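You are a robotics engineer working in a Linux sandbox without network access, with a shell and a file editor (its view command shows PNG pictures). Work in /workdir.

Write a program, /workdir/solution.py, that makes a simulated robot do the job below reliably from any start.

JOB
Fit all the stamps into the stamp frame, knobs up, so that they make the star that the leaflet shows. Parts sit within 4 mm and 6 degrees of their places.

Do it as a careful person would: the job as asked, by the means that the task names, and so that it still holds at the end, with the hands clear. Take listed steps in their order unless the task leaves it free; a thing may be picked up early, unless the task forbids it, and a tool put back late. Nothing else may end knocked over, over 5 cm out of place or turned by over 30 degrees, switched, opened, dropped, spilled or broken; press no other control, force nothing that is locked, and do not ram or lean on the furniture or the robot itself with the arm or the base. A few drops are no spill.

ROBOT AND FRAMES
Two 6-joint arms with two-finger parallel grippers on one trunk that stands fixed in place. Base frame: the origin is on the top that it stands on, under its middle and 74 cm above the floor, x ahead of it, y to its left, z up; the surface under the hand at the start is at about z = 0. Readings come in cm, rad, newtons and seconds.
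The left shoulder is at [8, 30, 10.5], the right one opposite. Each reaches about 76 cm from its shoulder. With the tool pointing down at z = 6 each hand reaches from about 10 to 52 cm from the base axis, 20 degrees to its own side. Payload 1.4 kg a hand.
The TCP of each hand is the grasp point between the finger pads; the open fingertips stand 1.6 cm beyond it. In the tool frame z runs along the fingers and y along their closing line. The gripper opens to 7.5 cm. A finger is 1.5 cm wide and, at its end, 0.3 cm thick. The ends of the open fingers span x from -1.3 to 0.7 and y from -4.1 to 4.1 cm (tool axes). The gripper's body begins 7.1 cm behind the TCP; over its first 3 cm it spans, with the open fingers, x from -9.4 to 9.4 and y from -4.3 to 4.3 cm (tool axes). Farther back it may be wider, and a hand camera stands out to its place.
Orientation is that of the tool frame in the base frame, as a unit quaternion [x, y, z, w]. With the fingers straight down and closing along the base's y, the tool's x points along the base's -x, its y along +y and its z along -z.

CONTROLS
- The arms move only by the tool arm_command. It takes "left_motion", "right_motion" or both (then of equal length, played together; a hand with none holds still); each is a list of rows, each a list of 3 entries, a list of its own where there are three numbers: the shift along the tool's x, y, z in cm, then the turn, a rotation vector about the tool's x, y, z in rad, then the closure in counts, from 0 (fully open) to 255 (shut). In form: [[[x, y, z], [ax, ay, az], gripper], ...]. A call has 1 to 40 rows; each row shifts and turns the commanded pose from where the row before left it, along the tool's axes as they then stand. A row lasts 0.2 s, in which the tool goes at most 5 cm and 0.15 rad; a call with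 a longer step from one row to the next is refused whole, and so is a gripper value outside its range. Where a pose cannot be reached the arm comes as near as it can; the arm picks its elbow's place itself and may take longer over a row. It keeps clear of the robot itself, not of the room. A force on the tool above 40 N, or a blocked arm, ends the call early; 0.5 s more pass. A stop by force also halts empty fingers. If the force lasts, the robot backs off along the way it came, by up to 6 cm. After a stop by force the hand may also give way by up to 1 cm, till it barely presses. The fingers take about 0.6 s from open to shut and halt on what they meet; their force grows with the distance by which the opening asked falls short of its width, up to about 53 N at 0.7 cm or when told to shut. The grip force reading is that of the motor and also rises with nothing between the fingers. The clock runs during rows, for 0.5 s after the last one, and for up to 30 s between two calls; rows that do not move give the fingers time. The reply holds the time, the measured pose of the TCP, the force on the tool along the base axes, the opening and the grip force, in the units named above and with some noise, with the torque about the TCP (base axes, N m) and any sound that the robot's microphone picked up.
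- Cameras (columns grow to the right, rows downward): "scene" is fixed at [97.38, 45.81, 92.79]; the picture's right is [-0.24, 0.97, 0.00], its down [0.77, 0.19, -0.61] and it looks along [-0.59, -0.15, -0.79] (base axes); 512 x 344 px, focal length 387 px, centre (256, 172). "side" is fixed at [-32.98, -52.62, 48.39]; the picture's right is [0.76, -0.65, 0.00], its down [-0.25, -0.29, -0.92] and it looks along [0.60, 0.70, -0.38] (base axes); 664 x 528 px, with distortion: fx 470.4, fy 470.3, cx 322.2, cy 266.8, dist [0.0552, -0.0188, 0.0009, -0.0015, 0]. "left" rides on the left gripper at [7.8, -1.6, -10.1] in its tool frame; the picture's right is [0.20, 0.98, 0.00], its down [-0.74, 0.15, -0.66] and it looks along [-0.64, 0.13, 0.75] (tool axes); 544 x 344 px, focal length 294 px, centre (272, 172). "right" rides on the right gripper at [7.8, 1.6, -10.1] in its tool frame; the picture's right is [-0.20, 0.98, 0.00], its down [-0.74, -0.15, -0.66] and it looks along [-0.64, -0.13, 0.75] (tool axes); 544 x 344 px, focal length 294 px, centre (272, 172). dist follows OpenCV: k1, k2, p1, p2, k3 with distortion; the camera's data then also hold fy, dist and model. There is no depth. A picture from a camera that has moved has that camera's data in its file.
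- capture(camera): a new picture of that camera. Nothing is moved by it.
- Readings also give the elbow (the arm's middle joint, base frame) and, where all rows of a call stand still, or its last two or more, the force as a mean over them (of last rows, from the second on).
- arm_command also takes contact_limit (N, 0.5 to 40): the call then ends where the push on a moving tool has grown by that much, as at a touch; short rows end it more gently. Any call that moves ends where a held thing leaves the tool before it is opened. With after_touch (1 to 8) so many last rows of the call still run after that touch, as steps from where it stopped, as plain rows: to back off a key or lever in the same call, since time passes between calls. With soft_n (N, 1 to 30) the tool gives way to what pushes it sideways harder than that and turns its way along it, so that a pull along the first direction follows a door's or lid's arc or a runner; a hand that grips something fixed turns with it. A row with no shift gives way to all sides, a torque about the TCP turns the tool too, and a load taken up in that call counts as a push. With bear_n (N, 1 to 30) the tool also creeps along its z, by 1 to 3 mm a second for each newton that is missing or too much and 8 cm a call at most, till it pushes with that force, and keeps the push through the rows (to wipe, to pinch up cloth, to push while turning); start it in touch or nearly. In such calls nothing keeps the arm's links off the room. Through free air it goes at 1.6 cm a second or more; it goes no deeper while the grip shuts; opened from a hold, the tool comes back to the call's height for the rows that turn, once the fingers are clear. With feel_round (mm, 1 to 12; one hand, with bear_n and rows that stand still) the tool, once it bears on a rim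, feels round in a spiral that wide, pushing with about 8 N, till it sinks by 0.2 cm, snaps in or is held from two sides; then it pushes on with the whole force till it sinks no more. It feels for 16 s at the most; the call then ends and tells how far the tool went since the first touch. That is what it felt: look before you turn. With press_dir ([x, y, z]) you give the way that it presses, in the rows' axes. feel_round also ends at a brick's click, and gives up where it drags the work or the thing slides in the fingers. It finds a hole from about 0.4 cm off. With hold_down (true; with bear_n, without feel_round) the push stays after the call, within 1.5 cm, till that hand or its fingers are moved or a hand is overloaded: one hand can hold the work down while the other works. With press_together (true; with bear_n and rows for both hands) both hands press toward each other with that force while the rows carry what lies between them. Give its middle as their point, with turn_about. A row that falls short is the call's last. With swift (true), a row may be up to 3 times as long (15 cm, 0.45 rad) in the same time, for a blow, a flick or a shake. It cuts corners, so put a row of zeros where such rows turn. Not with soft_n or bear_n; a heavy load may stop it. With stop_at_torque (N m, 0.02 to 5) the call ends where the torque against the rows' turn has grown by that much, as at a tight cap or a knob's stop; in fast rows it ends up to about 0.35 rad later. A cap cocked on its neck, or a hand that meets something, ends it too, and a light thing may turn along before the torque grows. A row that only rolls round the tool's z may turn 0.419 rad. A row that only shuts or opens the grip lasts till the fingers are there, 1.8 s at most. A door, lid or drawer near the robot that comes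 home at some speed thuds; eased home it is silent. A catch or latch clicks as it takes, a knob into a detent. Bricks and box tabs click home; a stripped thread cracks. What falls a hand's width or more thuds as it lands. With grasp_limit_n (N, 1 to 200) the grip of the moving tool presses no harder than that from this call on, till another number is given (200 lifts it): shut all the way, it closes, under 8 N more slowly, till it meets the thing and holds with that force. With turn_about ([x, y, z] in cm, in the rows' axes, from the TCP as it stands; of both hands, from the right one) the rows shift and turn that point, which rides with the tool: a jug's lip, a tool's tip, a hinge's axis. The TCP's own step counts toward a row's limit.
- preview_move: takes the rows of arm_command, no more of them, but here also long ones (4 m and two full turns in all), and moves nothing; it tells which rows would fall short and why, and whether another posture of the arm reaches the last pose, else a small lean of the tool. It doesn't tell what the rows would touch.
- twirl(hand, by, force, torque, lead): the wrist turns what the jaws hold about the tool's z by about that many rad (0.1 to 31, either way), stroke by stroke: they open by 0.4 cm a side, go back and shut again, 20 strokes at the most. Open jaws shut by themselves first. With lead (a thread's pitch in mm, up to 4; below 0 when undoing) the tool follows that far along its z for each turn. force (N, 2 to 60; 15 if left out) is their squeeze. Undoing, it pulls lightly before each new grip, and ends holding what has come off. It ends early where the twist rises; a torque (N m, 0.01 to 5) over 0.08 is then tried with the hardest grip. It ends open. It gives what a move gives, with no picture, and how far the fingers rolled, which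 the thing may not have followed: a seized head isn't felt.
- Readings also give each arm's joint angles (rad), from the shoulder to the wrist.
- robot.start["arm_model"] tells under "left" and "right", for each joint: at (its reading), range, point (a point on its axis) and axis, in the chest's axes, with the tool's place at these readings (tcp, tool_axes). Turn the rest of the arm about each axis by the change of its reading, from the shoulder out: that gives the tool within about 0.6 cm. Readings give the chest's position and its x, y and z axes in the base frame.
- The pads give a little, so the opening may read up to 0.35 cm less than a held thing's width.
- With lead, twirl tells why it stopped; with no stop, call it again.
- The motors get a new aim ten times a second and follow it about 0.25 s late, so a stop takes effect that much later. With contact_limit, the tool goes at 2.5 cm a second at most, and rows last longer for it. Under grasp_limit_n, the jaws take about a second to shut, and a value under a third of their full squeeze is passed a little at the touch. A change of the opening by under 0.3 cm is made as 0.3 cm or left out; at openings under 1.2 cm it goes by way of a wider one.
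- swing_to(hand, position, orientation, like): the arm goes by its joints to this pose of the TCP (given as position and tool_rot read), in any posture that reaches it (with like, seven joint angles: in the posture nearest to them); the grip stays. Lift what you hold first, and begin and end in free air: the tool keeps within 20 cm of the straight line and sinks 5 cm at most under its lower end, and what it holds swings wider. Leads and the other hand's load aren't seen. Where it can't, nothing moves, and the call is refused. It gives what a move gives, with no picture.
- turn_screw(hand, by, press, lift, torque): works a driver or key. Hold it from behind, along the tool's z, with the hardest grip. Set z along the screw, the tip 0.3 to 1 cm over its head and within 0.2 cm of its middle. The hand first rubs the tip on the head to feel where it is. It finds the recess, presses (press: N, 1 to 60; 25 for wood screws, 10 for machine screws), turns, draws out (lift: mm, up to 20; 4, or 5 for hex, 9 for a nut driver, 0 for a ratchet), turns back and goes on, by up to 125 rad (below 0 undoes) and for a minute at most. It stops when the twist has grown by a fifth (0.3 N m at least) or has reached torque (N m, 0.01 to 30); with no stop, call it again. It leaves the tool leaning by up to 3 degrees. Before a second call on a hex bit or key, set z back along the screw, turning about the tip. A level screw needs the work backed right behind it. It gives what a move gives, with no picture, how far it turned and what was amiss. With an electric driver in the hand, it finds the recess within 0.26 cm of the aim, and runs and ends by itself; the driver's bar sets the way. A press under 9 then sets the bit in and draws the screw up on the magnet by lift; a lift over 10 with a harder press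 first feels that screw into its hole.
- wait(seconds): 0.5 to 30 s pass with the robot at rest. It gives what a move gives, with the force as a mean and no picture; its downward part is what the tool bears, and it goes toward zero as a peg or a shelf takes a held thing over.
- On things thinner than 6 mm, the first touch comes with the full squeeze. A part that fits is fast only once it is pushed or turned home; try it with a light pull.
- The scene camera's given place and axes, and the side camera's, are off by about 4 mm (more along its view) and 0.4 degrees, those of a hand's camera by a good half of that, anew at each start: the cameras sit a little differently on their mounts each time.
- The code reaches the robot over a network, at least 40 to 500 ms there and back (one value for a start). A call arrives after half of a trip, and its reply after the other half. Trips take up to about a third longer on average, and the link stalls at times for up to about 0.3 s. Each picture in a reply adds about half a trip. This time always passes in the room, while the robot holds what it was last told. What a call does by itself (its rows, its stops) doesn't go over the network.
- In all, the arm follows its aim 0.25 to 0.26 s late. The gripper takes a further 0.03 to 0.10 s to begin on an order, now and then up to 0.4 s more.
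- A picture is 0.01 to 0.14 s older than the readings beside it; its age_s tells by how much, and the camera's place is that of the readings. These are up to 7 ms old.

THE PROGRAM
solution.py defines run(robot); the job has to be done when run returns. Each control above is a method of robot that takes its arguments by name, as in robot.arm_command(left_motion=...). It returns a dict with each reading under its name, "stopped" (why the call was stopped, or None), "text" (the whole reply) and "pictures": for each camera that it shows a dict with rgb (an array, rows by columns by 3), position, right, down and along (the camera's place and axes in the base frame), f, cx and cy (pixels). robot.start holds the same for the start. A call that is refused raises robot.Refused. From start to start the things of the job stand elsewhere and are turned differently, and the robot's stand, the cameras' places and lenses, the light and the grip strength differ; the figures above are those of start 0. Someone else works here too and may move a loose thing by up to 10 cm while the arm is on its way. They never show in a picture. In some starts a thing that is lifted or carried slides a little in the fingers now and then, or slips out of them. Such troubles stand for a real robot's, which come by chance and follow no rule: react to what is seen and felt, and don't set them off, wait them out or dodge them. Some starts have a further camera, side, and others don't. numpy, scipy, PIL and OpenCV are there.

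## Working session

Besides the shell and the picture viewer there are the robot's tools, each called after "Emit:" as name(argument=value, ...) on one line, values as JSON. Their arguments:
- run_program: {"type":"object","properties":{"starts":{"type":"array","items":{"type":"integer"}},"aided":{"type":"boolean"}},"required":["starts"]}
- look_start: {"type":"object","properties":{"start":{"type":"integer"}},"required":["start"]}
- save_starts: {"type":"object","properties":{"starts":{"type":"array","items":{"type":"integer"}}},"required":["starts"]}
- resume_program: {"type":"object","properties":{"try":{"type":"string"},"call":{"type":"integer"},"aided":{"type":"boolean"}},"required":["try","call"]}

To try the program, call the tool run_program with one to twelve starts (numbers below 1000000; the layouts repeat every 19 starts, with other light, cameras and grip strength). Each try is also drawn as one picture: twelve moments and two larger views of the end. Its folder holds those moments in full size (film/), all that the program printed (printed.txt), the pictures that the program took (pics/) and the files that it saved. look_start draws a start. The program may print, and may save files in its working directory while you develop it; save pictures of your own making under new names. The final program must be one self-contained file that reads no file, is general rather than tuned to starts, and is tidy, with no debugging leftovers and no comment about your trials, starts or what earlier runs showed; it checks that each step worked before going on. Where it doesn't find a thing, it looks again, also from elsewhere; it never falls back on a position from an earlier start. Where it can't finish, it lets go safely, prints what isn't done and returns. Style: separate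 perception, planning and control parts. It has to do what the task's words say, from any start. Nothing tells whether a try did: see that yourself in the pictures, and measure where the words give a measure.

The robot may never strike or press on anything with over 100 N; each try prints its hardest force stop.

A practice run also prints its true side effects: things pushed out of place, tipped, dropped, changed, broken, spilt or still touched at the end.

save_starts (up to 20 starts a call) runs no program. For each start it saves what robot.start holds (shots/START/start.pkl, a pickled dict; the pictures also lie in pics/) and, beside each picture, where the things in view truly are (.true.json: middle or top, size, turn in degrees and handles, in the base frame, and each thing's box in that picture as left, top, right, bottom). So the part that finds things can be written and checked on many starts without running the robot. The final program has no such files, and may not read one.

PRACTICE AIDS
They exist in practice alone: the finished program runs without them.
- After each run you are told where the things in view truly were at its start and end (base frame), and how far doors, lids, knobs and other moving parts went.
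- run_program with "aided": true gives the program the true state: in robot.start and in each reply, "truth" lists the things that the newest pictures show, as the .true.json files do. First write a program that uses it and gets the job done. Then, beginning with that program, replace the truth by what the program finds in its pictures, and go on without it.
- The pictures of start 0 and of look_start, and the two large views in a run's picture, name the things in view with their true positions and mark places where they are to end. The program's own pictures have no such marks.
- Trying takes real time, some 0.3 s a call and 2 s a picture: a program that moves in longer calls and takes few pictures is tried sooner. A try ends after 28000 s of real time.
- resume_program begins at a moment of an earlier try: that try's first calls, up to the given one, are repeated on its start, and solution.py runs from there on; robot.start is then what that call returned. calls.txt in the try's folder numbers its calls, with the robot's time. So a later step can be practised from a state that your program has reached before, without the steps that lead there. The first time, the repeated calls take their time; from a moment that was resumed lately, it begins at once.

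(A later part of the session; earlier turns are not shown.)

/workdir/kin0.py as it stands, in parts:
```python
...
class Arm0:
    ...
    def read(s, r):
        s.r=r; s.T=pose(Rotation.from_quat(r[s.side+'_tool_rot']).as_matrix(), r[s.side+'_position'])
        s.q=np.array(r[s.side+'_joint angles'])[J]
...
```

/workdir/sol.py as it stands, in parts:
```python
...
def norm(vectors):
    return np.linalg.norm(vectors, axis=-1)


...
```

Emit:
run_program(starts=[52,53,55,56,65,68,73,57,58,59,60,61])

```text
start 52: the program ran to its end; ended at 999 s after 666 calls; force stops 0; side effects: none; picture: runs/017_start52/film.png
truly, at the start (base frame, cm): stamp frame middle [32.1, 20.3, 1.3], turned -96.0 degrees; small square stamp middle [25.7, -0.3, 2.0], turned -179.0 degrees; small square stamp middle [54.7, 47.9, 2.0], turned 73.0 degrees; small square stamp middle [48.7, -18.2, 2.0], turned 58.0 degrees; small square stamp middle [36.2, 59.8, 2.0], turned 165.0 degrees; large triangle stamp middle [13.5, 0.3, 2.0], turned -16.0 degrees; large triangle stamp middle [45.5, 46.9, 2.0], turned 95.0 degrees; large triangle stamp middle [44.1, -1.1, 2.0], turned 94.0 degrees; large triangle stamp middle [19.6, 65.5, 2.0], turned 58.0 degrees; small triangle stamp middle [7.5, -9.2, 2.0], turned 58.0 degrees; small triangle stamp middle [44.3, 56.6, 2.0], turned 14.0 degrees; small triangle stamp middle [36.3, -25.3, 2.0], turned -38.0 degrees; small triangle stamp middle [53.6, 55.5, 2.0], turned -180.0 degrees; small triangle stamp middle [17.4, -23.1, 2.0], turned 2.0 degrees; small triangle stamp middle [34.5, -5.6, 2.0], turned -159.0 degrees; small triangle stamp middle [40.1, 72.0, 2.0], turned 65.0 degrees
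truly, at the end (base frame, cm): stamp frame middle [32.1, 20.3, 1.3], turned -96.0 degrees; small square stamp middle [23.7, 13.5, 3.6], turned 174.0 degrees; small square stamp middle [40.6, 27.2, 3.6], turned 174.0 degrees; small square stamp middle [25.2, 28.8, 3.6], turned 174.0 degrees; small square stamp middle [38.9, 11.8, 3.6], turned 84.0 degrees; large triangle stamp middle [31.4, 12.6, 3.6], turned -6.0 degrees; large triangle stamp middle [39.7, 19.6, 3.6], turned 84.0 degrees; large triangle stamp middle [33.0, 28.0, 3.6], turned 174.0 degrees; large triangle stamp middle [24.4, 21.2, 3.6], turned -96.0 degrees; small triangle stamp middle [35.6, 27.7, 3.6], turned 84.0 degrees; small triangle stamp middle [39.5, 16.8, 3.6], turned -6.0 degrees; small triangle stamp middle [28.9, 12.9, 3.6], turned -96.0 degrees; small triangle stamp middle [24.7, 23.6, 3.6], turned 174.0 degrees; small triangle stamp middle [24.2, 18.4, 3.6], turned 84.0 degrees; small triangle stamp middle [40.0, 22.1, 3.6], turned -96.0 degrees; small triangle stamp middle [30.4, 28.2, 3.6], turned -6.0 degrees
Setback: the stamp does not sit in its place
All stamps sit in their places.

start 53: the program ran to its end; ended at 817 s after 712 calls; force stops 0; side effects: none; picture: runs/017_start53/film.png
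truly, at the start (base frame, cm): stamp frame middle [31.3, -19.6, 1.3], turned -90.0 degrees; small square stamp middle [47.7, -26.4, 2.0], turned -175.0 degrees; small square stamp middle [49.3, 15.4, 2.0], turned -144.0 degrees; small square stamp middle [53.4, -54.8, 2.0], turned 55.0 degrees; small square stamp middle [46.5, 24.0, 2.0], turned 143.0 degrees; large triangle stamp middle [34.0, -63.2, 2.0], turned -156.0 degrees; large triangle stamp middle [39.7, 3.5, 2.0], turned -83.0 degrees; large triangle stamp middle [45.7, -44.4, 2.0], turned 84.0 degrees; large triangle stamp middle [16.8, 14.7, 2.0], turned 74.0 degrees; small triangle stamp middle [15.6, -39.1, 2.0], turned -149.0 degrees; small triangle stamp middle [25.5, 25.5, 2.0], turned -4.0 degrees; small triangle stamp middle [35.5, -37.6, 2.0], turned -46.0 degrees; small triangle stamp middle [29.9, 17.2, 2.0], turned -173.0 degrees; small triangle stamp middle [44.4, -58.8, 2.0], turned -106.0 degrees; small triangle stamp middle [45.6, -69.0, 2.0], turned -179.0 degrees; small triangle stamp middle [47.7, -3.4, 2.0], turned -161.0 degrees
truly, at the end (base frame, cm): stamp frame middle [31.3, -19.6, 1.3], turned -90.0 degrees; small square stamp middle [39.0, -27.2, 3.6], turned -180.0 degrees; small square stamp middle [39.0, -11.9, 3.6], turned 180.0 degrees; small square stamp middle [23.6, -27.2, 3.6], turned 180.0 degrees; small square stamp middle [23.6, -11.9, 3.6], turned 90.0 degrees; large triangle stamp middle [23.6, -19.7, 3.6], turned -90.0 degrees; large triangle stamp middle [31.3, -11.9, 3.6], turned -180.0 degrees; large triangle stamp middle [39.0, -19.6, 3.6], turned 90.0 degrees; large triangle stamp middle [31.4, -27.3, 3.6], turned 0.0 degrees; small triangle stamp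 middle [28.7, -27.3, 3.6], turned -89.0 degrees; small triangle stamp middle [33.8, -11.9, 3.6], turned 90.0 degrees; small triangle stamp middle [39.0, -22.1, 3.6], turned 0.0 degrees; small triangle stamp middle [23.6, -16.9, 3.6], turned 180.0 degrees; small triangle stamp middle [28.6, -11.9, 3.6], turned 0.0 degrees; small triangle stamp middle [39.0, -16.9, 3.6], turned -91.0 degrees; small triangle stamp middle [34.0, -27.4, 3.6], turned -179.0 degrees
All stamps sit in their places.

start 55: the program ran to its end; ended at 845 s after 677 calls; force stops 0; side effects: none; picture: runs/017_start55/film.png
truly, at the start (base frame, cm): stamp frame middle [33.6, 30.1, 1.3], turned -87.0 degrees; small square stamp middle [7.7, 12.7, 2.0], turned -114.0 degrees; small square stamp middle [56.8, 80.0, 2.0], turned 41.0 degrees; small square stamp middle [27.4, -10.7, 2.0], turned -107.0 degrees; small square stamp middle [60.1, 71.7, 2.0], turned -2.0 degrees; large triangle stamp middle [10.8, -14.4, 2.0], turned 21.0 degrees; large triangle stamp middle [28.6, 53.2, 2.0], turned 141.0 degrees; large triangle stamp middle [44.2, 1.2, 2.0], turned 173.0 degrees; large triangle stamp middle [17.9, 66.7, 2.0], turned -28.0 degrees; small triangle stamp middle [55.4, -1.0, 2.0], turned -112.0 degrees; small triangle stamp middle [25.9, 82.5, 2.0], turned -148.0 degrees; small triangle stamp middle [29.9, 2.1, 2.0], turned 40.0 degrees; small triangle stamp middle [46.6, 53.5, 2.0], turned -17.0 degrees; small triangle stamp middle [16.6, 14.2, 2.0], turned -94.0 degrees; small triangle stamp middle [33.1, 11.4, 2.0], turned 131.0 degrees; small triangle stamp middle [57.6, 61.4, 2.0], turned -70.0 degrees
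truly, at the end (base frame, cm): stamp frame middle [33.6, 30.1, 1.3], turned -87.0 degrees; small square stamp middle [26.2, 22.1, 3.6], turned -88.0 degrees; small square stamp middle [40.9, 38.2, 3.6], turned 2.0 degrees; small square stamp middle [41.6, 22.8, 3.6], turned -87.0 degrees; small square stamp middle [25.5, 37.5, 3.6], turned 3.0 degrees; large triangle stamp middle [33.9, 22.4, 3.6], turned 3.0 degrees; large triangle stamp middle [41.3, 30.5, 3.6], turned 93.0 degrees; large triangle stamp middle [33.3, 37.8, 3.6], turned -177.0 degrees; large triangle stamp middle [25.9, 29.8, 3.6], turned -87.0 degrees; small triangle stamp middle [41.4, 28.0, 3.6], turned 2.0 degrees; small triangle stamp middle [25.8, 32.3, 3.6], turned -177.0 degrees; small triangle stamp middle [36.0, 38.0, 3.6], turned 92.0 degrees; small triangle stamp middle [31.3, 22.3, 3.6], turned -88.0 degrees; small triangle stamp middle [30.5, 37.7, 3.6], turned 3.0 degrees; small triangle stamp middle [36.7, 22.6, 3.6], turned -178.0 degrees; small triangle stamp middle [41.2, 33.1, 3.6], turned -88.0 degrees
All stamps sit in their places.

start 56: the program ran to its end; ended at 886 s after 724 calls; force stops 0; side effects: none; picture: runs/017_start56/film.png
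truly, at the start (base frame, cm): stamp frame middle [29.9, -18.6, 1.3], turned -89.0 degrees; small square stamp middle [15.3, -47.9, 2.0], turned -86.0 degrees; small square stamp middle [54.3, 24.5, 2.0], turned 155.0 degrees; small square stamp middle [44.7, -61.4, 2.0], turned -105.0 degrees; small square stamp middle [30.9, 29.5, 2.0], turned -89.0 degrees; large triangle stamp middle [9.6, -58.0, 2.0], turned 170.0 degrees; large triangle stamp middle [34.7, 4.0, 2.0], turned -114.0 degrees; large triangle stamp middle [43.8, -44.0, 2.0], turned -140.0 degrees; large triangle stamp middle [16.1, 18.0, 2.0], turned -137.0 degrees; small triangle stamp middle [12.1, -70.7, 2.0], turned -66.0 degrees; small triangle stamp middle [44.3, 31.7, 2.0], turned 154.0 degrees; small triangle stamp middle [12.9, -39.5, 2.0], turned 74.0 degrees; small triangle stamp middle [47.4, 11.3, 2.0], turned -157.0 degrees; small triangle stamp middle [47.1, -23.9, 2.0], turned 19.0 degrees; small triangle stamp middle [57.5, -51.7, 2.0], turned -151.0 degrees; small triangle stamp middle [37.0, 16.5, 2.0], turned 136.0 degrees
truly, at the end (base frame, cm): stamp frame middle [30.0, -18.6, 1.3], turned -89.0 degrees; small square stamp middle [22.1, -11.1, 3.6], turned 1.0 degrees; small square stamp middle [22.4, -26.4, 3.6], turned 91.0 degrees; small square stamp middle [37.8, -26.2, 3.6], turned -89.0 degrees; small square stamp middle [37.5, -10.8, 3.6], turned -179.0 degrees; large triangle stamp middle [22.2, -18.9, 3.6], turned -89.0 degrees; large triangle stamp middle [37.6, -18.5, 3.6], turned 91.0 degrees; large triangle stamp middle [29.8, -10.9, 3.6], turned -179.0 degrees; large triangle stamp middle [30.2, -26.3, 3.6], turned 1.0 degrees; small triangle stamp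 middle [37.6, -21.2, 3.6], turned 1.0 degrees; small triangle stamp middle [32.5, -10.9, 3.6], turned 92.0 degrees; small triangle stamp middle [22.2, -16.3, 3.6], turned -179.0 degrees; small triangle stamp middle [27.5, -26.4, 3.6], turned -88.0 degrees; small triangle stamp middle [27.2, -10.9, 3.6], turned 3.0 degrees; small triangle stamp middle [37.6, -15.9, 3.6], turned -89.0 degrees; small triangle stamp middle [32.7, -26.2, 3.6], turned -179.0 degrees
All stamps sit in their places.

start 65: the program ran to its end; ended at 787 s after 687 calls; force stops 0; side effects: none; picture: runs/017_start65/film.png
truly, at the start (base frame, cm): stamp frame middle [30.2, -22.2, 1.3], turned -94.0 degrees; small square stamp middle [22.2, -48.0, 2.0], turned 169.0 degrees; small square stamp middle [57.1, 26.8, 2.0], turned 120.0 degrees; small square stamp middle [37.3, -68.8, 2.0], turned 128.0 degrees; small square stamp middle [12.2, -2.4, 2.0], turned -136.0 degrees; large triangle stamp middle [10.8, -52.9, 2.0], turned -116.0 degrees; large triangle stamp middle [41.2, 11.0, 2.0], turned 7.0 degrees; large triangle stamp middle [55.4, -50.4, 2.0], turned -149.0 degrees; large triangle stamp middle [25.0, 23.0, 2.0], turned 70.0 degrees; small triangle stamp middle [14.2, -39.9, 2.0], turned 80.0 degrees; small triangle stamp middle [39.3, 25.1, 2.0], turned 163.0 degrees; small triangle stamp middle [34.0, -49.7, 2.0], turned -26.0 degrees; small triangle stamp middle [62.7, 9.2, 2.0], turned 22.0 degrees; small triangle stamp middle [27.1, -60.9, 2.0], turned 69.0 degrees; small triangle stamp middle [51.3, -61.2, 2.0], turned -101.0 degrees; small triangle stamp middle [39.0, -2.0, 2.0], turned -165.0 degrees
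truly, at the end (base frame, cm): stamp frame middle [30.2, -22.2, 1.3], turned -94.0 degrees; small square stamp middle [23.2, -14.0, 3.6], turned -94.0 degrees; small square stamp middle [38.4, -15.1, 3.6], turned -4.0 degrees; small square stamp middle [22.0, -29.3, 3.6], turned 176.0 degrees; small square stamp middle [37.4, -30.4, 3.6], turned 176.0 degrees; large triangle stamp middle [29.7, -29.9, 3.6], turned -4.0 degrees; large triangle stamp middle [22.6, -21.7, 3.6], turned -94.0 degrees; large triangle stamp middle [37.9, -22.7, 3.6], turned 86.0 degrees; large triangle stamp middle [30.8, -14.5, 3.6], turned 176.0 degrees; small triangle stamp middle [22.8, -19.0, 3.6], turned 176.0 degrees; small triangle stamp middle [33.5, -14.7, 3.6], turned 86.0 degrees; small triangle stamp middle [37.8, -25.4, 3.6], turned -4.0 degrees; small triangle stamp middle [27.1, -29.7, 3.6], turned -94.0 degrees; small triangle stamp middle [32.4, -30.1, 3.6], turned 176.0 degrees; small triangle stamp middle [28.2, -14.4, 3.6], turned -4.0 degrees; small triangle stamp middle [22.4, -24.2, 3.6], turned 86.0 degrees
All stamps sit in their places.

start 68: the program ran to its end; ended at 1018 s after 721 calls; force stops 0; side effects: none; picture: runs/017_start68/film.png
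truly, at the start (base frame, cm): stamp frame middle [35.6, -20.3, 1.3], turned -89.0 degrees; small square stamp middle [32.1, -38.7, 2.0], turned -131.0 degrees; small square stamp middle [63.3, 6.9, 2.0], turned 157.0 degrees; small square stamp middle [29.2, -65.8, 2.0], turned 9.0 degrees; small square stamp middle [51.1, 17.1, 2.0], turned -45.0 degrees; large triangle stamp middle [7.7, -62.4, 2.0], turned -129.0 degrees; large triangle stamp middle [43.9, 3.7, 2.0], turned -65.0 degrees; large triangle stamp middle [43.6, -40.4, 2.0], turned 88.0 degrees; large triangle stamp middle [20.5, 17.8, 2.0], turned 123.0 degrees; small triangle stamp middle [19.5, -47.0, 2.0], turned 174.0 degrees; small triangle stamp middle [14.1, 5.7, 2.0], turned -61.0 degrees; small triangle stamp middle [27.8, -55.6, 2.0], turned -55.0 degrees; small triangle stamp middle [31.0, 32.7, 2.0], turned 73.0 degrees; small triangle stamp middle [41.5, -55.1, 2.0], turned -97.0 degrees; small triangle stamp middle [49.4, -54.2, 2.0], turned -155.0 degrees; small triangle stamp middle [30.0, 23.0, 2.0], turned 74.0 degrees
truly, at the end (base frame, cm): stamp frame middle [35.6, -20.3, 1.3], turned -89.0 degrees; small square stamp middle [43.5, -27.8, 3.6], turned -88.0 degrees; small square stamp middle [43.1, -12.4, 3.6], turned 91.0 degrees; small square stamp middle [28.1, -28.2, 3.6], turned 91.0 degrees; small square stamp middle [27.7, -12.9, 3.6], turned -88.0 degrees; large triangle stamp middle [35.9, -28.0, 3.6], turned 1.0 degrees; large triangle stamp middle [27.9, -20.5, 3.6], turned -89.0 degrees; large triangle stamp middle [43.3, -20.0, 3.6], turned 91.0 degrees; large triangle stamp middle [35.3, -12.6, 3.6], turned -179.0 degrees; small triangle stamp middle [33.2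, -28.0, 3.6], turned -89.0 degrees; small triangle stamp middle [27.8, -17.9, 3.6], turned -179.0 degrees; small triangle stamp middle [43.4, -22.6, 3.6], turned 2.0 degrees; small triangle stamp middle [38.1, -12.5, 3.6], turned 90.0 degrees; small triangle stamp middle [32.7, -12.7, 3.6], turned 2.0 degrees; small triangle stamp middle [43.3, -17.4, 3.6], turned -88.0 degrees; small triangle stamp middle [28.0, -23.1, 3.6], turned 91.0 degrees
Setback: the stamp lies differently than planned
All stamps sit in their places.

start 73: the program ran to its end; ended at 824 s after 586 calls; force stops 0; side effects: none; picture: runs/017_start73/film.png
truly, at the start (base frame, cm): stamp frame middle [34.2, -16.7, 1.3], turned -88.0 degrees; small square stamp middle [41.7, -47.8, 2.0], turned 130.0 degrees; small square stamp middle [45.8, 15.5, 2.0], turned 89.0 degrees; small square stamp middle [39.4, -59.6, 2.0], turned 89.0 degrees; small square stamp middle [14.7, -1.9, 2.0], turned 111.0 degrees; large triangle stamp middle [28.4, -47.4, 2.0], turned 43.0 degrees; large triangle stamp middle [43.3, 3.7, 2.0], turned -169.0 degrees; large triangle stamp middle [11.0, -47.7, 2.0], turned -165.0 degrees; large triangle stamp middle [29.2, 22.3, 2.0], turned 43.0 degrees; small triangle stamp middle [20.9, -59.4, 2.0], turned -89.0 degrees; small triangle stamp middle [44.8, 29.2, 2.0], turned -59.0 degrees; small triangle stamp middle [18.0, -36.3, 2.0], turned 143.0 degrees; small triangle stamp middle [60.4, 6.3, 2.0], turned 161.0 degrees; small triangle stamp middle [51.1, -50.6, 2.0], turned 163.0 degrees; small triangle stamp middle [43.7, -72.3, 2.0], turned -16.0 degrees; small triangle stamp middle [55.1, 19.1, 2.0], turned -25.0 degrees
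truly, at the end (base frame, cm): stamp frame middle [34.2, -16.7, 1.3], turned -88.0 degrees; small square stamp middle [26.8, -24.7, 3.6], turned -178.0 degrees; small square stamp middle [42.1, -24.1, 3.6], turned 2.0 degrees; small square stamp middle [41.6, -8.8, 3.6], turned -178.0 degrees; small square stamp middle [26.3, -9.3, 3.6], turned 92.0 degrees; large triangle stamp middle [41.9, -16.4, 3.6], turned 92.0 degrees; large triangle stamp middle [33.8, -9.0, 3.6], turned -178.0 degrees; large triangle stamp middle [26.5, -17.0, 3.6], turned -89.0 degrees; large triangle stamp middle [34.4, -24.4, 3.6], turned 2.0 degrees; small triangle stamp middle [42.0, -19.0, 3.6], turned 2.0 degrees; small triangle stamp middle [36.4, -8.9, 3.6], turned 91.0 degrees; small triangle stamp middle [26.4, -14.4, 3.6], turned -179.0 degrees; small triangle stamp middle [31.8, -24.5, 3.6], turned -88.0 degrees; small triangle stamp middle [37.1, -24.4, 3.6], turned -177.0 degrees; small triangle stamp middle [41.8, -13.8, 3.6], turned -88.0 degrees; small triangle stamp middle [31.3, -9.1, 3.6], turned 2.0 degrees
All stamps sit in their places.

start 57: the program ran to its end; ended at 663 s after 626 calls; force stops 0; side effects: none; picture: runs/017_start57/film.png
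truly, at the start (base frame, cm): stamp frame middle [31.3, 30.4, 1.3], turned -90.0 degrees; small square stamp middle [55.2, -7.7, 2.0], turned -1.0 degrees; small square stamp middle [47.0, 76.5, 2.0], turned 173.0 degrees; small square stamp middle [31.9, -13.7, 2.0], turned 137.0 degrees; small square stamp middle [25.0, 74.7, 2.0], turned -141.0 degrees; large triangle stamp middle [29.5, 2.0, 2.0], turned -32.0 degrees; large triangle stamp middle [29.7, 57.2, 2.0], turned -109.0 degrees; large triangle stamp middle [44.4, 5.0, 2.0], turned -54.0 degrees; large triangle stamp middle [15.9, 65.4, 2.0], turned 94.0 degrees; small triangle stamp middle [15.5, 8.6, 2.0], turned 43.0 degrees; small triangle stamp middle [62.3, 56.6, 2.0], turned -162.0 degrees; small triangle stamp middle [61.9, 2.3, 2.0], turned 69.0 degrees; small triangle stamp middle [42.1, 62.0, 2.0], turned 69.0 degrees; small triangle stamp middle [12.3, -12.0, 2.0], turned -152.0 degrees; small triangle stamp middle [32.2, 11.6, 2.0], turned -69.0 degrees; small triangle stamp middle [43.3, 52.7, 2.0], turned -25.0 degrees
truly, at the end (base frame, cm): stamp frame middle [31.3, 30.4, 1.3], turned -90.0 degrees; small square stamp middle [23.6, 22.7, 3.6], turned 90.0 degrees; small square stamp middle [23.6, 38.1, 3.6], turned -180.0 degrees; small square stamp middle [39.0, 22.7, 3.6], turned 180.0 degrees; small square stamp middle [39.0, 38.1, 3.6], turned 180.0 degrees; large triangle stamp middle [31.3, 22.7, 3.6], turned 0.0 degrees; large triangle stamp middle [31.4, 38.1, 3.6], turned 180.0 degrees; large triangle stamp middle [23.6, 30.4, 3.6], turned -90.0 degrees; large triangle stamp middle [39.0, 30.3, 3.6], turned 90.0 degrees; small triangle stamp middle [34.0, 38.1, 3.6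], turned 90.0 degrees; small triangle stamp middle [28.8, 22.7, 3.6], turned -90.0 degrees; small triangle stamp middle [23.6, 33.1, 3.6], turned 180.0 degrees; small triangle stamp middle [39.0, 27.7, 3.6], turned 0.0 degrees; small triangle stamp middle [33.9, 22.7, 3.6], turned -179.0 degrees; small triangle stamp middle [28.6, 38.2, 3.6], turned 1.0 degrees; small triangle stamp middle [39.0, 33.1, 3.6], turned -90.0 degrees
Setback: the stamp lies differently than planned
All stamps sit in their places.

start 58: the program ran to its end; ended at 821 s after 710 calls; force stops 0; side effects: none; picture: runs/017_start58/film.png
truly, at the start (base frame, cm): stamp frame middle [32.0, 30.3, 1.3], turned -83.0 degrees; small square stamp middle [14.1, 12.2, 2.0], turned -97.0 degrees; small square stamp middle [40.3, 84.4, 2.0], turned -49.0 degrees; small square stamp middle [9.9, -5.0, 2.0], turned 56.0 degrees; small square stamp middle [9.0, 51.1, 2.0], turned 138.0 degrees; large triangle stamp middle [32.4, -15.3, 2.0], turned 170.0 degrees; large triangle stamp middle [39.6, 51.2, 2.0], turned -94.0 degrees; large triangle stamp middle [46.8, 9.4, 2.0], turned 77.0 degrees; large triangle stamp middle [31.4, 67.7, 2.0], turned -1.0 degrees; small triangle stamp middle [33.2, 12.5, 2.0], turned 64.0 degrees; small triangle stamp middle [17.5, 77.8, 2.0], turned -176.0 degrees; small triangle stamp middle [37.5, -4.6, 2.0], turned -45.0 degrees; small triangle stamp middle [65.4, 63.3, 2.0], turned -26.0 degrees; small triangle stamp middle [56.9, 0.4, 2.0], turned -95.0 degrees; small triangle stamp middle [38.2, -23.6, 2.0], turned -118.0 degrees; small triangle stamp middle [17.9, 64.2, 2.0], turned 79.0 degrees
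truly, at the end (base frame, cm): stamp frame middle [32.0, 30.3, 1.3], turned -83.0 degrees; small square stamp middle [25.3, 21.7, 3.6], turned -83.0 degrees; small square stamp middle [38.7, 38.8, 3.6], turned -83.0 degrees; small square stamp middle [40.6, 23.5, 3.6], turned -173.0 degrees; small square stamp middle [23.6, 37.0, 3.6], turned 97.0 degrees; large triangle stamp middle [31.1, 37.9, 3.6], turned -173.0 degrees; large triangle stamp middle [24.4, 29.4, 3.6], turned -83.0 degrees; large triangle stamp middle [39.6, 31.2, 3.6], turned 97.0 degrees; large triangle stamp middle [33.0, 22.6, 3.6], turned 7.0 degrees; small triangle stamp middle [33.8, 38.2, 3.6], turned 97.0 degrees; small triangle stamp middle [24.1, 32.0, 3.6], turned -172.0 degrees; small triangle stamp middle [40.0, 28.5, 3.6], turned 6.0 degrees; small triangle stamp middle [30.3, 22.3, 3.6], turned -84.0 degrees; small triangle stamp middle [35.6, 22.9, 3.6], turned -172.0 degrees; small triangle stamp middle [24.6, 26.7, 3.6], turned 97.0 degrees; small triangle stamp middle [28.5, 37.6, 3.6], turned 6.0 degrees
Setback: the stamp lies differently than planned
Setback: no stamp can be fetched
All stamps sit in their places.

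start 59: the program ran to its end; ended at 1406 s after 820 calls; force stops 0; side effects: none; picture: runs/017_start59/film.png
truly, at the start (base frame, cm): stamp frame middle [35.0, -27.4, 1.3], turned -85.0 degrees; small square stamp middle [28.0, -60.7, 2.0], turned 176.0 degrees; small square stamp middle [45.7, 23.1, 2.0], turned 115.0 degrees; small square stamp middle [16.7, -58.2, 2.0], turned -166.0 degrees; small square stamp middle [36.9, 13.9, 2.0], turned 117.0 degrees; large triangle stamp middle [17.3, -69.7, 2.0], turned -98.0 degrees; large triangle stamp middle [44.7, 2.6, 2.0], turned -41.0 degrees; large triangle stamp middle [46.9, -51.2, 2.0], turned 77.0 degrees; large triangle stamp middle [22.6, 10.6, 2.0], turned 124.0 degrees; small triangle stamp middle [43.3, -69.7, 2.0], turned 144.0 degrees; small triangle stamp middle [45.9, 14.0, 2.0], turned 124.0 degrees; small triangle stamp middle [59.0, -58.5, 2.0], turned -65.0 degrees; small triangle stamp middle [64.3, 18.2, 2.0], turned 67.0 degrees; small triangle stamp middle [14.4, -45.2, 2.0], turned 85.0 degrees; small triangle stamp middle [31.3, -51.4, 2.0], turned -118.0 degrees; small triangle stamp middle [55.2, 8.0, 2.0], turned -5.0 degrees
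truly, at the end (base frame, cm): stamp frame middle [35.0, -27.5, 1.3], turned -85.0 degrees; small square stamp middle [28.0, -35.8, 3.6], turned -175.0 degrees; small square stamp middle [42.0, -19.1, 3.6], turned 5.0 degrees; small square stamp middle [26.7, -20.5, 3.6], turned -85.0 degrees; small square stamp middle [43.3, -34.4, 3.6], turned 5.0 degrees; large triangle stamp middle [35.6, -35.1, 3.6], turned 5.0 degrees; large triangle stamp middle [27.3, -28.2, 3.6], turned -85.0 degrees; large triangle stamp middle [42.6, -26.8, 3.6], turned 95.0 degrees; large triangle stamp middle [34.4, -19.8, 3.6], turned -175.0 degrees; small triangle stamp middle [27.1, -25.5, 3.6], turned -175.0 degrees; small triangle stamp middle [43.0, -29.4, 3.6], turned 4.0 degrees; small triangle stamp middle [37.0, -19.5, 3.6], turned 95.0 degrees; small triangle stamp middle [33.0, -35.3, 3.6], turned -84.0 degrees; small triangle stamp middle [27.5, -30.8, 3.6], turned 95.0 degrees; small triangle stamp middle [42.4, -24.1, 3.6], turned -85.0 degrees; small triangle stamp middle [38.3, -34.9, 3.6], turned -174.0 degrees
Setback: the stamp lies differently than planned
All stamps sit in their places.

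start 60: the program ran to its end; ended at 791 s after 623 calls; force stops 0; side effects: none; picture: runs/017_start60/film.png
truly, at the start (base frame, cm): stamp frame middle [30.8, 20.0, 1.3], turned -89.0 degrees; small square stamp middle [27.9, -11.2, 2.0], turned 167.0 degrees; small square stamp middle [50.2, 61.8, 2.0], turned 158.0 degrees; small square stamp middle [57.0, -10.0, 2.0], turned 28.0 degrees; small square stamp middle [40.6, 52.2, 2.0], turned 162.0 degrees; large triangle stamp middle [10.4, 4.3, 2.0], turned 111.0 degrees; large triangle stamp middle [38.5, 40.5, 2.0], turned -99.0 degrees; large triangle stamp middle [44.0, -0.5, 2.0], turned 82.0 degrees; large triangle stamp middle [11.0, 51.0, 2.0], turned 70.0 degrees; small triangle stamp middle [37.2, -21.2, 2.0], turned -149.0 degrees; small triangle stamp middle [21.1, 63.3, 2.0], turned 97.0 degrees; small triangle stamp middle [25.0, -21.4, 2.0], turned 140.0 degrees; small triangle stamp middle [54.4, 51.8, 2.0], turned 175.0 degrees; small triangle stamp middle [41.8, -12.6, 2.0], turned 26.0 degrees; small triangle stamp middle [47.4, -26.3, 2.0], turned -61.0 degrees; small triangle stamp middle [37.4, 62.7, 2.0], turned 138.0 degrees
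truly, at the end (base frame, cm): stamp frame middle [30.8, 20.0, 1.3], turned -89.0 degrees; small square stamp middle [38.6, 12.5, 3.6], turned -179.0 degrees; small square stamp middle [38.3, 27.8, 3.6], turned 92.0 degrees; small square stamp middle [22.9, 27.5, 3.6], turned 91.0 degrees; small square stamp middle [23.3, 12.2, 3.6], turned 91.0 degrees; large triangle stamp middle [23.0, 19.9, 3.6], turned -89.0 degrees; large triangle stamp middle [30.7, 27.7, 3.6], turned -179.0 degrees; large triangle stamp middle [38.4, 20.1, 3.6], turned 91.0 degrees; large triangle stamp middle [30.9, 12.4, 3.6], turned 1.0 degrees; small triangle stamp middle [28.3, 12.2, 3.6], turned -89.0 degrees; small triangle stamp middle [38.5, 17.6, 3.6], turned 1.0 degrees; small triangle stamp middle [23.0, 22.4, 3.6], turned -179.0 degrees; small triangle stamp middle [33.3, 27.7, 3.6], turned 91.0 degrees; small triangle stamp middle [23.2, 17.2, 3.6], turned 91.0 degrees; small triangle stamp middle [38.5, 22.8, 3.6], turned -88.0 degrees; small triangle stamp middle [33.6, 12.4, 3.6], turned -179.0 degrees
All stamps sit in their places.

start 61: the program ran to its end; ended at 870 s after 689 calls; force stops 0; side effects: none; picture: runs/017_start61/film.png
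truly, at the start (base frame, cm): stamp frame middle [26.9, -18.3, 1.3], turned -98.0 degrees; small square stamp middle [14.9, -39.4, 2.0], turned 5.0 degrees; small square stamp middle [29.0, 2.0, 2.0], turned 159.0 degrees; small square stamp middle [56.1, -61.9, 2.0], turned 54.0 degrees; small square stamp middle [61.6, 19.0, 2.0], turned 105.0 degrees; large triangle stamp middle [4.1, -45.3, 2.0], turned 89.0 degrees; large triangle stamp middle [42.0, 9.0, 2.0], turned -131.0 degrees; large triangle stamp middle [46.3, -27.2, 2.0], turned 70.0 degrees; large triangle stamp middle [15.4, 18.6, 2.0], turned -145.0 degrees; small triangle stamp middle [34.8, -52.6, 2.0], turned 88.0 degrees; small triangle stamp middle [28.3, 32.3, 2.0], turned 80.0 degrees; small triangle stamp middle [25.7, -46.3, 2.0], turned 177.0 degrees; small triangle stamp middle [34.6, 19.8, 2.0], turned -73.0 degrees; small triangle stamp middle [34.3, -36.9, 2.0], turned 119.0 degrees; small triangle stamp middle [44.2, -56.8, 2.0], turned -106.0 degrees; small triangle stamp middle [45.6, -4.7, 2.0], turned -23.0 degrees
truly, at the end (base frame, cm): stamp frame middle [26.9, -18.3, 1.3], turned -98.0 degrees; small square stamp middle [33.3, -27.1, 3.6], turned 82.0 degrees; small square stamp middle [20.4, -9.6, 3.6], turned 172.0 degrees; small square stamp middle [18.1, -24.8, 3.6], turned 82.0 degrees; small square stamp middle [35.6, -11.9, 3.6], turned -8.0 degrees; large triangle stamp middle [19.3, -17.2, 3.6], turned -98.0 degrees; large triangle stamp middle [28.0, -10.7, 3.6], turned 172.0 degrees; large triangle stamp middle [34.5, -19.4, 3.6], turned 82.0 degrees; large triangle stamp middle [25.7, -26.0, 3.6], turned -8.0 degrees; small triangle stamp middle [19.7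, -14.5, 3.6], turned 172.0 degrees; small triangle stamp middle [30.7, -11.0, 3.6], turned 81.0 degrees; small triangle stamp middle [23.1, -25.5, 3.6], turned -99.0 degrees; small triangle stamp middle [34.1, -22.0, 3.6], turned -8.0 degrees; small triangle stamp middle [28.3, -26.4, 3.6], turned 172.0 degrees; small triangle stamp middle [18.8, -19.8, 3.6], turned 83.0 degrees; small triangle stamp middle [25.4, -10.3, 3.6], turned -8.0 degrees
All stamps sit in their places.
```

```bash
cd /workdir; cat ends.py; python ends.py 017; ls runs/017_start58 runs/017_start58/film; ls runs/017_start58/pics | wc -l
```

```text
# montage of the last scene pictures of runs, cropped round the frame
import sys,glob,cv2,numpy as np
tiles=[]
for r in sys.argv[1:]:
  for d in sorted(glob.glob(f'runs/{r}*')):
    im=cv2.imread(sorted(glob.glob(d+'/film/*.png'))[-1]); im=cv2.resize(im,(480,300),interpolation=cv2.INTER_AREA)
    cv2.putText(im,d[5:],(20,20),0,.6,(0,255,0),2); tiles.append(im)
while len(tiles)%3: tiles.append(0*tiles[0])
cv2.imwrite('v/a.png',np.vstack([np.hstack(tiles[i:i+3]) for i in range(0,len(tiles),3)]))
runs/017_start58:
calls.txt
film
film.png
pics
printed.txt
solution.py

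runs/017_start58/film:
00_0s.png
01_37s.png
02_74s.png
03_98s.png
04_140s.png
05_199s.png
06_274s.png
07_380s.png
08_520s.png
09_611s.png
10_719s.png
11_821s.png
482
```

View /workdir/v/a.png

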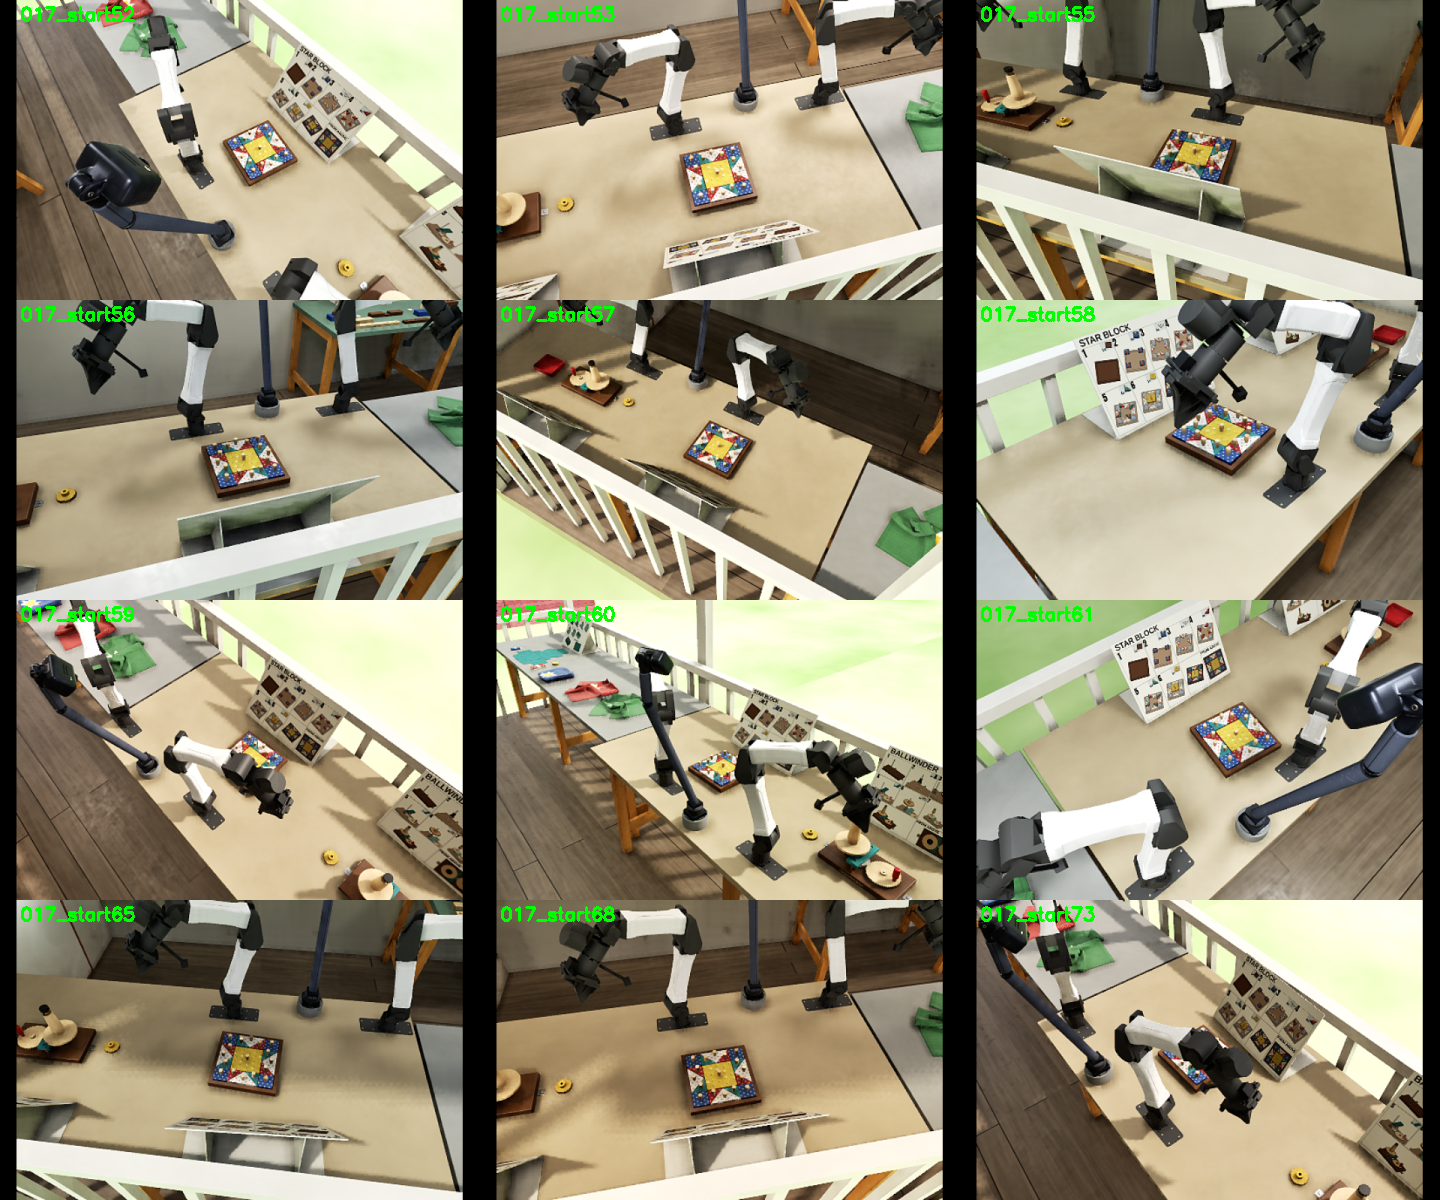

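```bash
cd /workdir; ls runs/017_start58/pics | tail -4; head -5 runs/017_start58/calls.txt | cut -c1-300; cat > lastpics.py <<'E'
import sys,glob,cv2,numpy as np
tiles=[]
for d in sorted(glob.glob(f'runs/{sys.argv[1]}*')):
    f=sorted(glob.glob(d+'/pics/*.png'),key=lambda s:int(s.split('/')[-1].split('_')[0]))[-1]
    im=np.ascontiguousarray(cv2.resize(cv2.imread(f),(544,344))[::-1,::-1]); cv2.putText(im,d[5:],(10,20),0,.6,(0,255,0),2); tiles.append(im)
while len(tiles)%3: tiles.append(0*tiles[0])
cv2.imwrite('v/b.png',np.vstack([np.hstack(tiles[i:i+3]) for i in range(0,len(tiles),3)]))
E
python lastpics.py 017
```

```text
761_left.json
761_left.png
763_left.json
763_left.png
1 6.4 s arm_command
2 7.9 s arm_command
3 8.0 s capture
4 12.0 s arm_command
5 12.1 s capture
```

View /workdir/v/b.png

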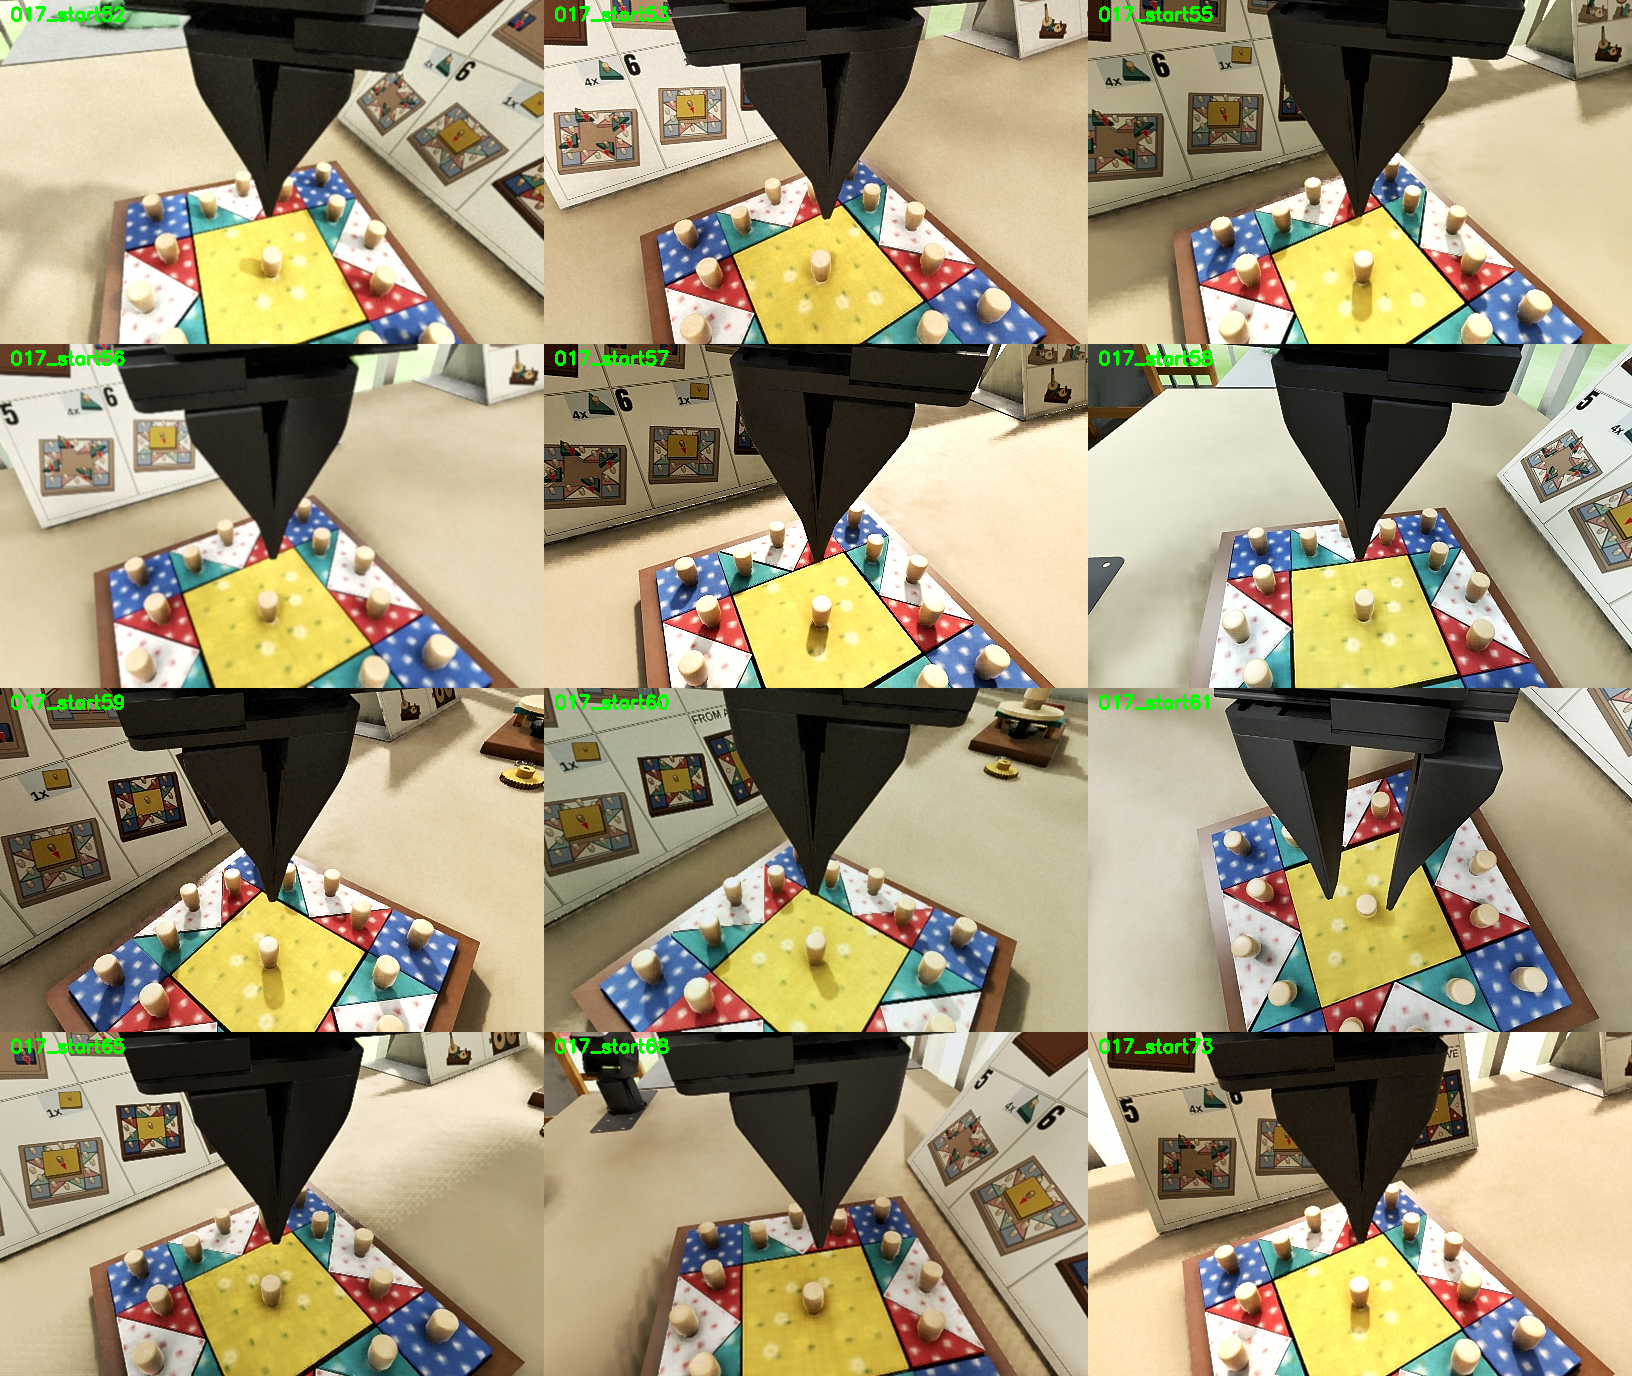

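```bash
cd /workdir; cat > meas.py <<'E'
import numpy as np,sys
# line: start fx fy fyaw  then x y yaw for 4 blue, 4 white, 7 small
def check(text):
    for line in text.strip().splitlines():
        v=np.array(line.split(),float); s=int(v[0]); v=v[1:].reshape(-1,3); f=v[0]; a=np.radians(f[2])
        R=np.array([[np.cos(a),np.sin(a)],[-np.sin(a),np.cos(a)]]); P=5.08; worst=0; wa=0
        for k,(x,y,t) in enumerate(v[1:]):
            p=np.sort(np.abs(R@([x,y]-f[:2]))); nom=[1.5*P,1.5*P] if k<4 else [0,1.5*P] if k<8 else [.5*P,1.5*P]
            worst=max(worst,np.linalg.norm(p-nom)); wa=max(wa,abs((t-f[2]+45)%90-45))
        print(s,len(v)-1,'worst mm %.1f deg %.0f'%(10*worst,wa))
if __name__=='__main__': check(sys.stdin.read())
E
python meas.py <<'E'
52 32.1 20.3 -96 23.7 13.5 174 40.6 27.2 174 25.2 28.8 174 38.9 11.8 84 31.4 12.6 -6 39.7 19.6 84 33.0 28.0 174 24.4 21.2 -96 35.6 27.7 84 39.5 16.8 -6 28.9 12.9 -96 24.7 23.6 174 24.2 18.4 84 40.0 22.1 -96 30.4 28.2 -6
53 31.3 -19.6 -90 39.0 -27.2 -180 39.0 -11.9 180 23.6 -27.2 180 23.6 -11.9 90 23.6 -19.7 -90 31.3 -11.9 -180 39.0 -19.6 90 31.4 -27.3 0 28.7 -27.3 -89 33.8 -11.9 90 39.0 -22.1 0 23.6 -16.9 180 28.6 -11.9 0 39.0 -16.9 -91 34.0 -27.4 -179
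55 33.6 30.1 -87 26.2 22.1 -88 40.9 38.2 2 41.6 22.8 -87 25.5 37.5 3 33.9 22.4 3 41.3 30.5 93 33.3 37.8 -177 25.9 29.8 -87 41.4 28.0 2 25.8 32.3 -177 36.0 38.0 92 31.3 22.3 -88 30.5 37.7 3 36.7 22.6 -178 41.2 33.1 -88
56 30.0 -18.6 -89 22.1 -11.1 1 22.4 -26.4 91 37.8 -26.2 -89 37.5 -10.8 -179 22.2 -18.9 -89 37.6 -18.5 91 29.8 -10.9 -179 30.2 -26.3 1 37.6 -21.2 1 32.5 -10.9 92 22.2 -16.3 -179 27.5 -26.4 -88 27.2 -10.9 3 37.6 -15.9 -89 32.7 -26.2 -179
65 30.2 -22.2 -94 23.2 -14.0 -94 38.4 -15.1 -4 22.0 -29.3 176 37.4 -30.4 176 29.7 -29.9 -4 22.6 -21.7 -94 37.9 -22.7 86 30.8 -14.5 176 22.8 -19.0 176 33.5 -14.7 86 37.8 -25.4 -4 27.1 -29.7 -94 32.4 -30.1 176 28.2 -14.4 -4 22.4 -24.2 86
68 35.6 -20.3 -89 43.5 -27.8 -88 43.1 -12.4 91 28.1 -28.2 91 27.7 -12.9 -88 35.9 -28.0 1 27.9 -20.5 -89 43.3 -20.0 91 35.3 -12.6 -179 33.2 -28.0 -89 27.8 -17.9 -179 43.4 -22.6 2 38.1 -12.5 90 32.7 -12.7 2 43.3 -17.4 -88 28.0 -23.1 91
73 34.2 -16.7 -88 26.8 -24.7 -178 42.1 -24.1 2 41.6 -8.8 -178 26.3 -9.3 92 41.9 -16.4 92 33.8 -9.0 -178 26.5 -17.0 -89 34.4 -24.4 2 42.0 -19.0 2 36.4 -8.9 91 26.4 -14.4 -179 31.8 -24.5 -88 37.1 -24.4 -177 41.8 -13.8 -88 31.3 -9.1 2
57 31.3 30.4 -90 23.6 22.7 90 23.6 38.1 -180 39.0 22.7 180 39.0 38.1 180 31.3 22.7 0 31.4 38.1 180 23.6 30.4 -90 39.0 30.3 90 34.0 38.1 90 28.8 22.7 -90 23.6 33.1 180 39.0 27.7 0 33.9 22.7 -179 28.6 38.2 1 39.0 33.1 -90
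58 32.0 30.3 -83 25.3 21.7 -83 38.7 38.8 -83 40.6 23.5 -173 23.6 37.0 97 31.1 37.9 -173 24.4 29.4 -83 39.6 31.2 97 33.0 22.6 7 33.8 38.2 97 24.1 32.0 -172 40.0 28.5 6 30.3 22.3 -84 35.6 22.9 -172 24.6 26.7 97 28.5 37.6 6
59 35.0 -27.5 -85 28.0 -35.8 -175 42.0 -19.1 5 26.7 -20.5 -85 43.3 -34.4 5 35.6 -35.1 5 27.3 -28.2 -85 42.6 -26.8 95 34.4 -19.8 -175 27.1 -25.5 -175 43.0 -29.4 4 37.0 -19.5 95 33.0 -35.3 -84 27.5 -30.8 95 42.4 -24.1 -85 38.3 -34.9 -174
60 30.8 20.0 -89 38.6 12.5 -179 38.3 27.8 92 22.9 27.5 91 23.3 12.2 91 23.0 19.9 -89 30.7 27.7 -179 38.4 20.1 91 30.9 12.4 1 28.3 12.2 -89 38.5 17.6 1 23.0 22.4 -179 33.3 27.7 91 23.2 17.2 91 38.5 22.8 -88 33.6 12.4 -179
61 26.9 -18.3 -98 33.3 -27.1 82 20.4 -9.6 172 18.1 -24.8 82 35.6 -11.9 -8 19.3 -17.2 -98 28.0 -10.7 172 34.5 -19.4 82 25.7 -26.0 -8 19.7 -14.5 172 30.7 -11.0 81 23.1 -25.5 -99 34.1 -22.0 -8 28.3 -26.4 172 18.8 -19.8 83 25.4 -10.3 -8
E
tail -12 runs/017_start61/calls.txt; cat runs/017_start61/pics/$(ls runs/017_start61/pics | grep json | tail -1) | head -c 700; echo; for s in 52 57 58 59 68; do echo == $s; awk '{ if ($2-p>12) printf "%s:%s(+%.0f %s) ", $1,$2,$2-p,$4; p=$2 } END {print ""}' runs/017_start$s/calls.txt; done
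```

```text
52 15 worst mm 2.0 deg 0
53 15 worst mm 2.4 deg 1
55 15 worst mm 3.1 deg 1
56 15 worst mm 2.5 deg 2
65 15 worst mm 2.5 deg 0
68 15 worst mm 2.6 deg 1
73 15 worst mm 2.0 deg 1
57 15 worst mm 2.4 deg 1
58 15 worst mm 2.4 deg 1
59 15 worst mm 2.3 deg 1
60 15 worst mm 1.8 deg 1
61 15 worst mm 2.5 deg 1
678 854.1 s arm_command
679 855.1 s arm_command
680 855.3 s capture
681 856.7 s arm_command
682 857.7 s arm_command
683 858.6 s arm_command
684 859.6 s arm_command
685 859.8 s capture
686 861.6 s arm_command
687 863.5 s arm_command
688 863.8 s capture
689 870.2 s arm_command
{"position": [24.26, -22.38, 25.75], "right": [-0.8694, 0.4941, -0.0022], "down": [0.4715, 0.8308, 0.2958], "along": [0.148, 0.2562, -0.9553], "f": 294.0, "cx": 272.0, "cy": 172.0, "age_s": 0.041}
== 52

== 57

== 58

== 59
13:42.5(+13 arm_command) 15:58.7(+16 arm_command) 17:84.8(+26 arm_command) 
== 68
```

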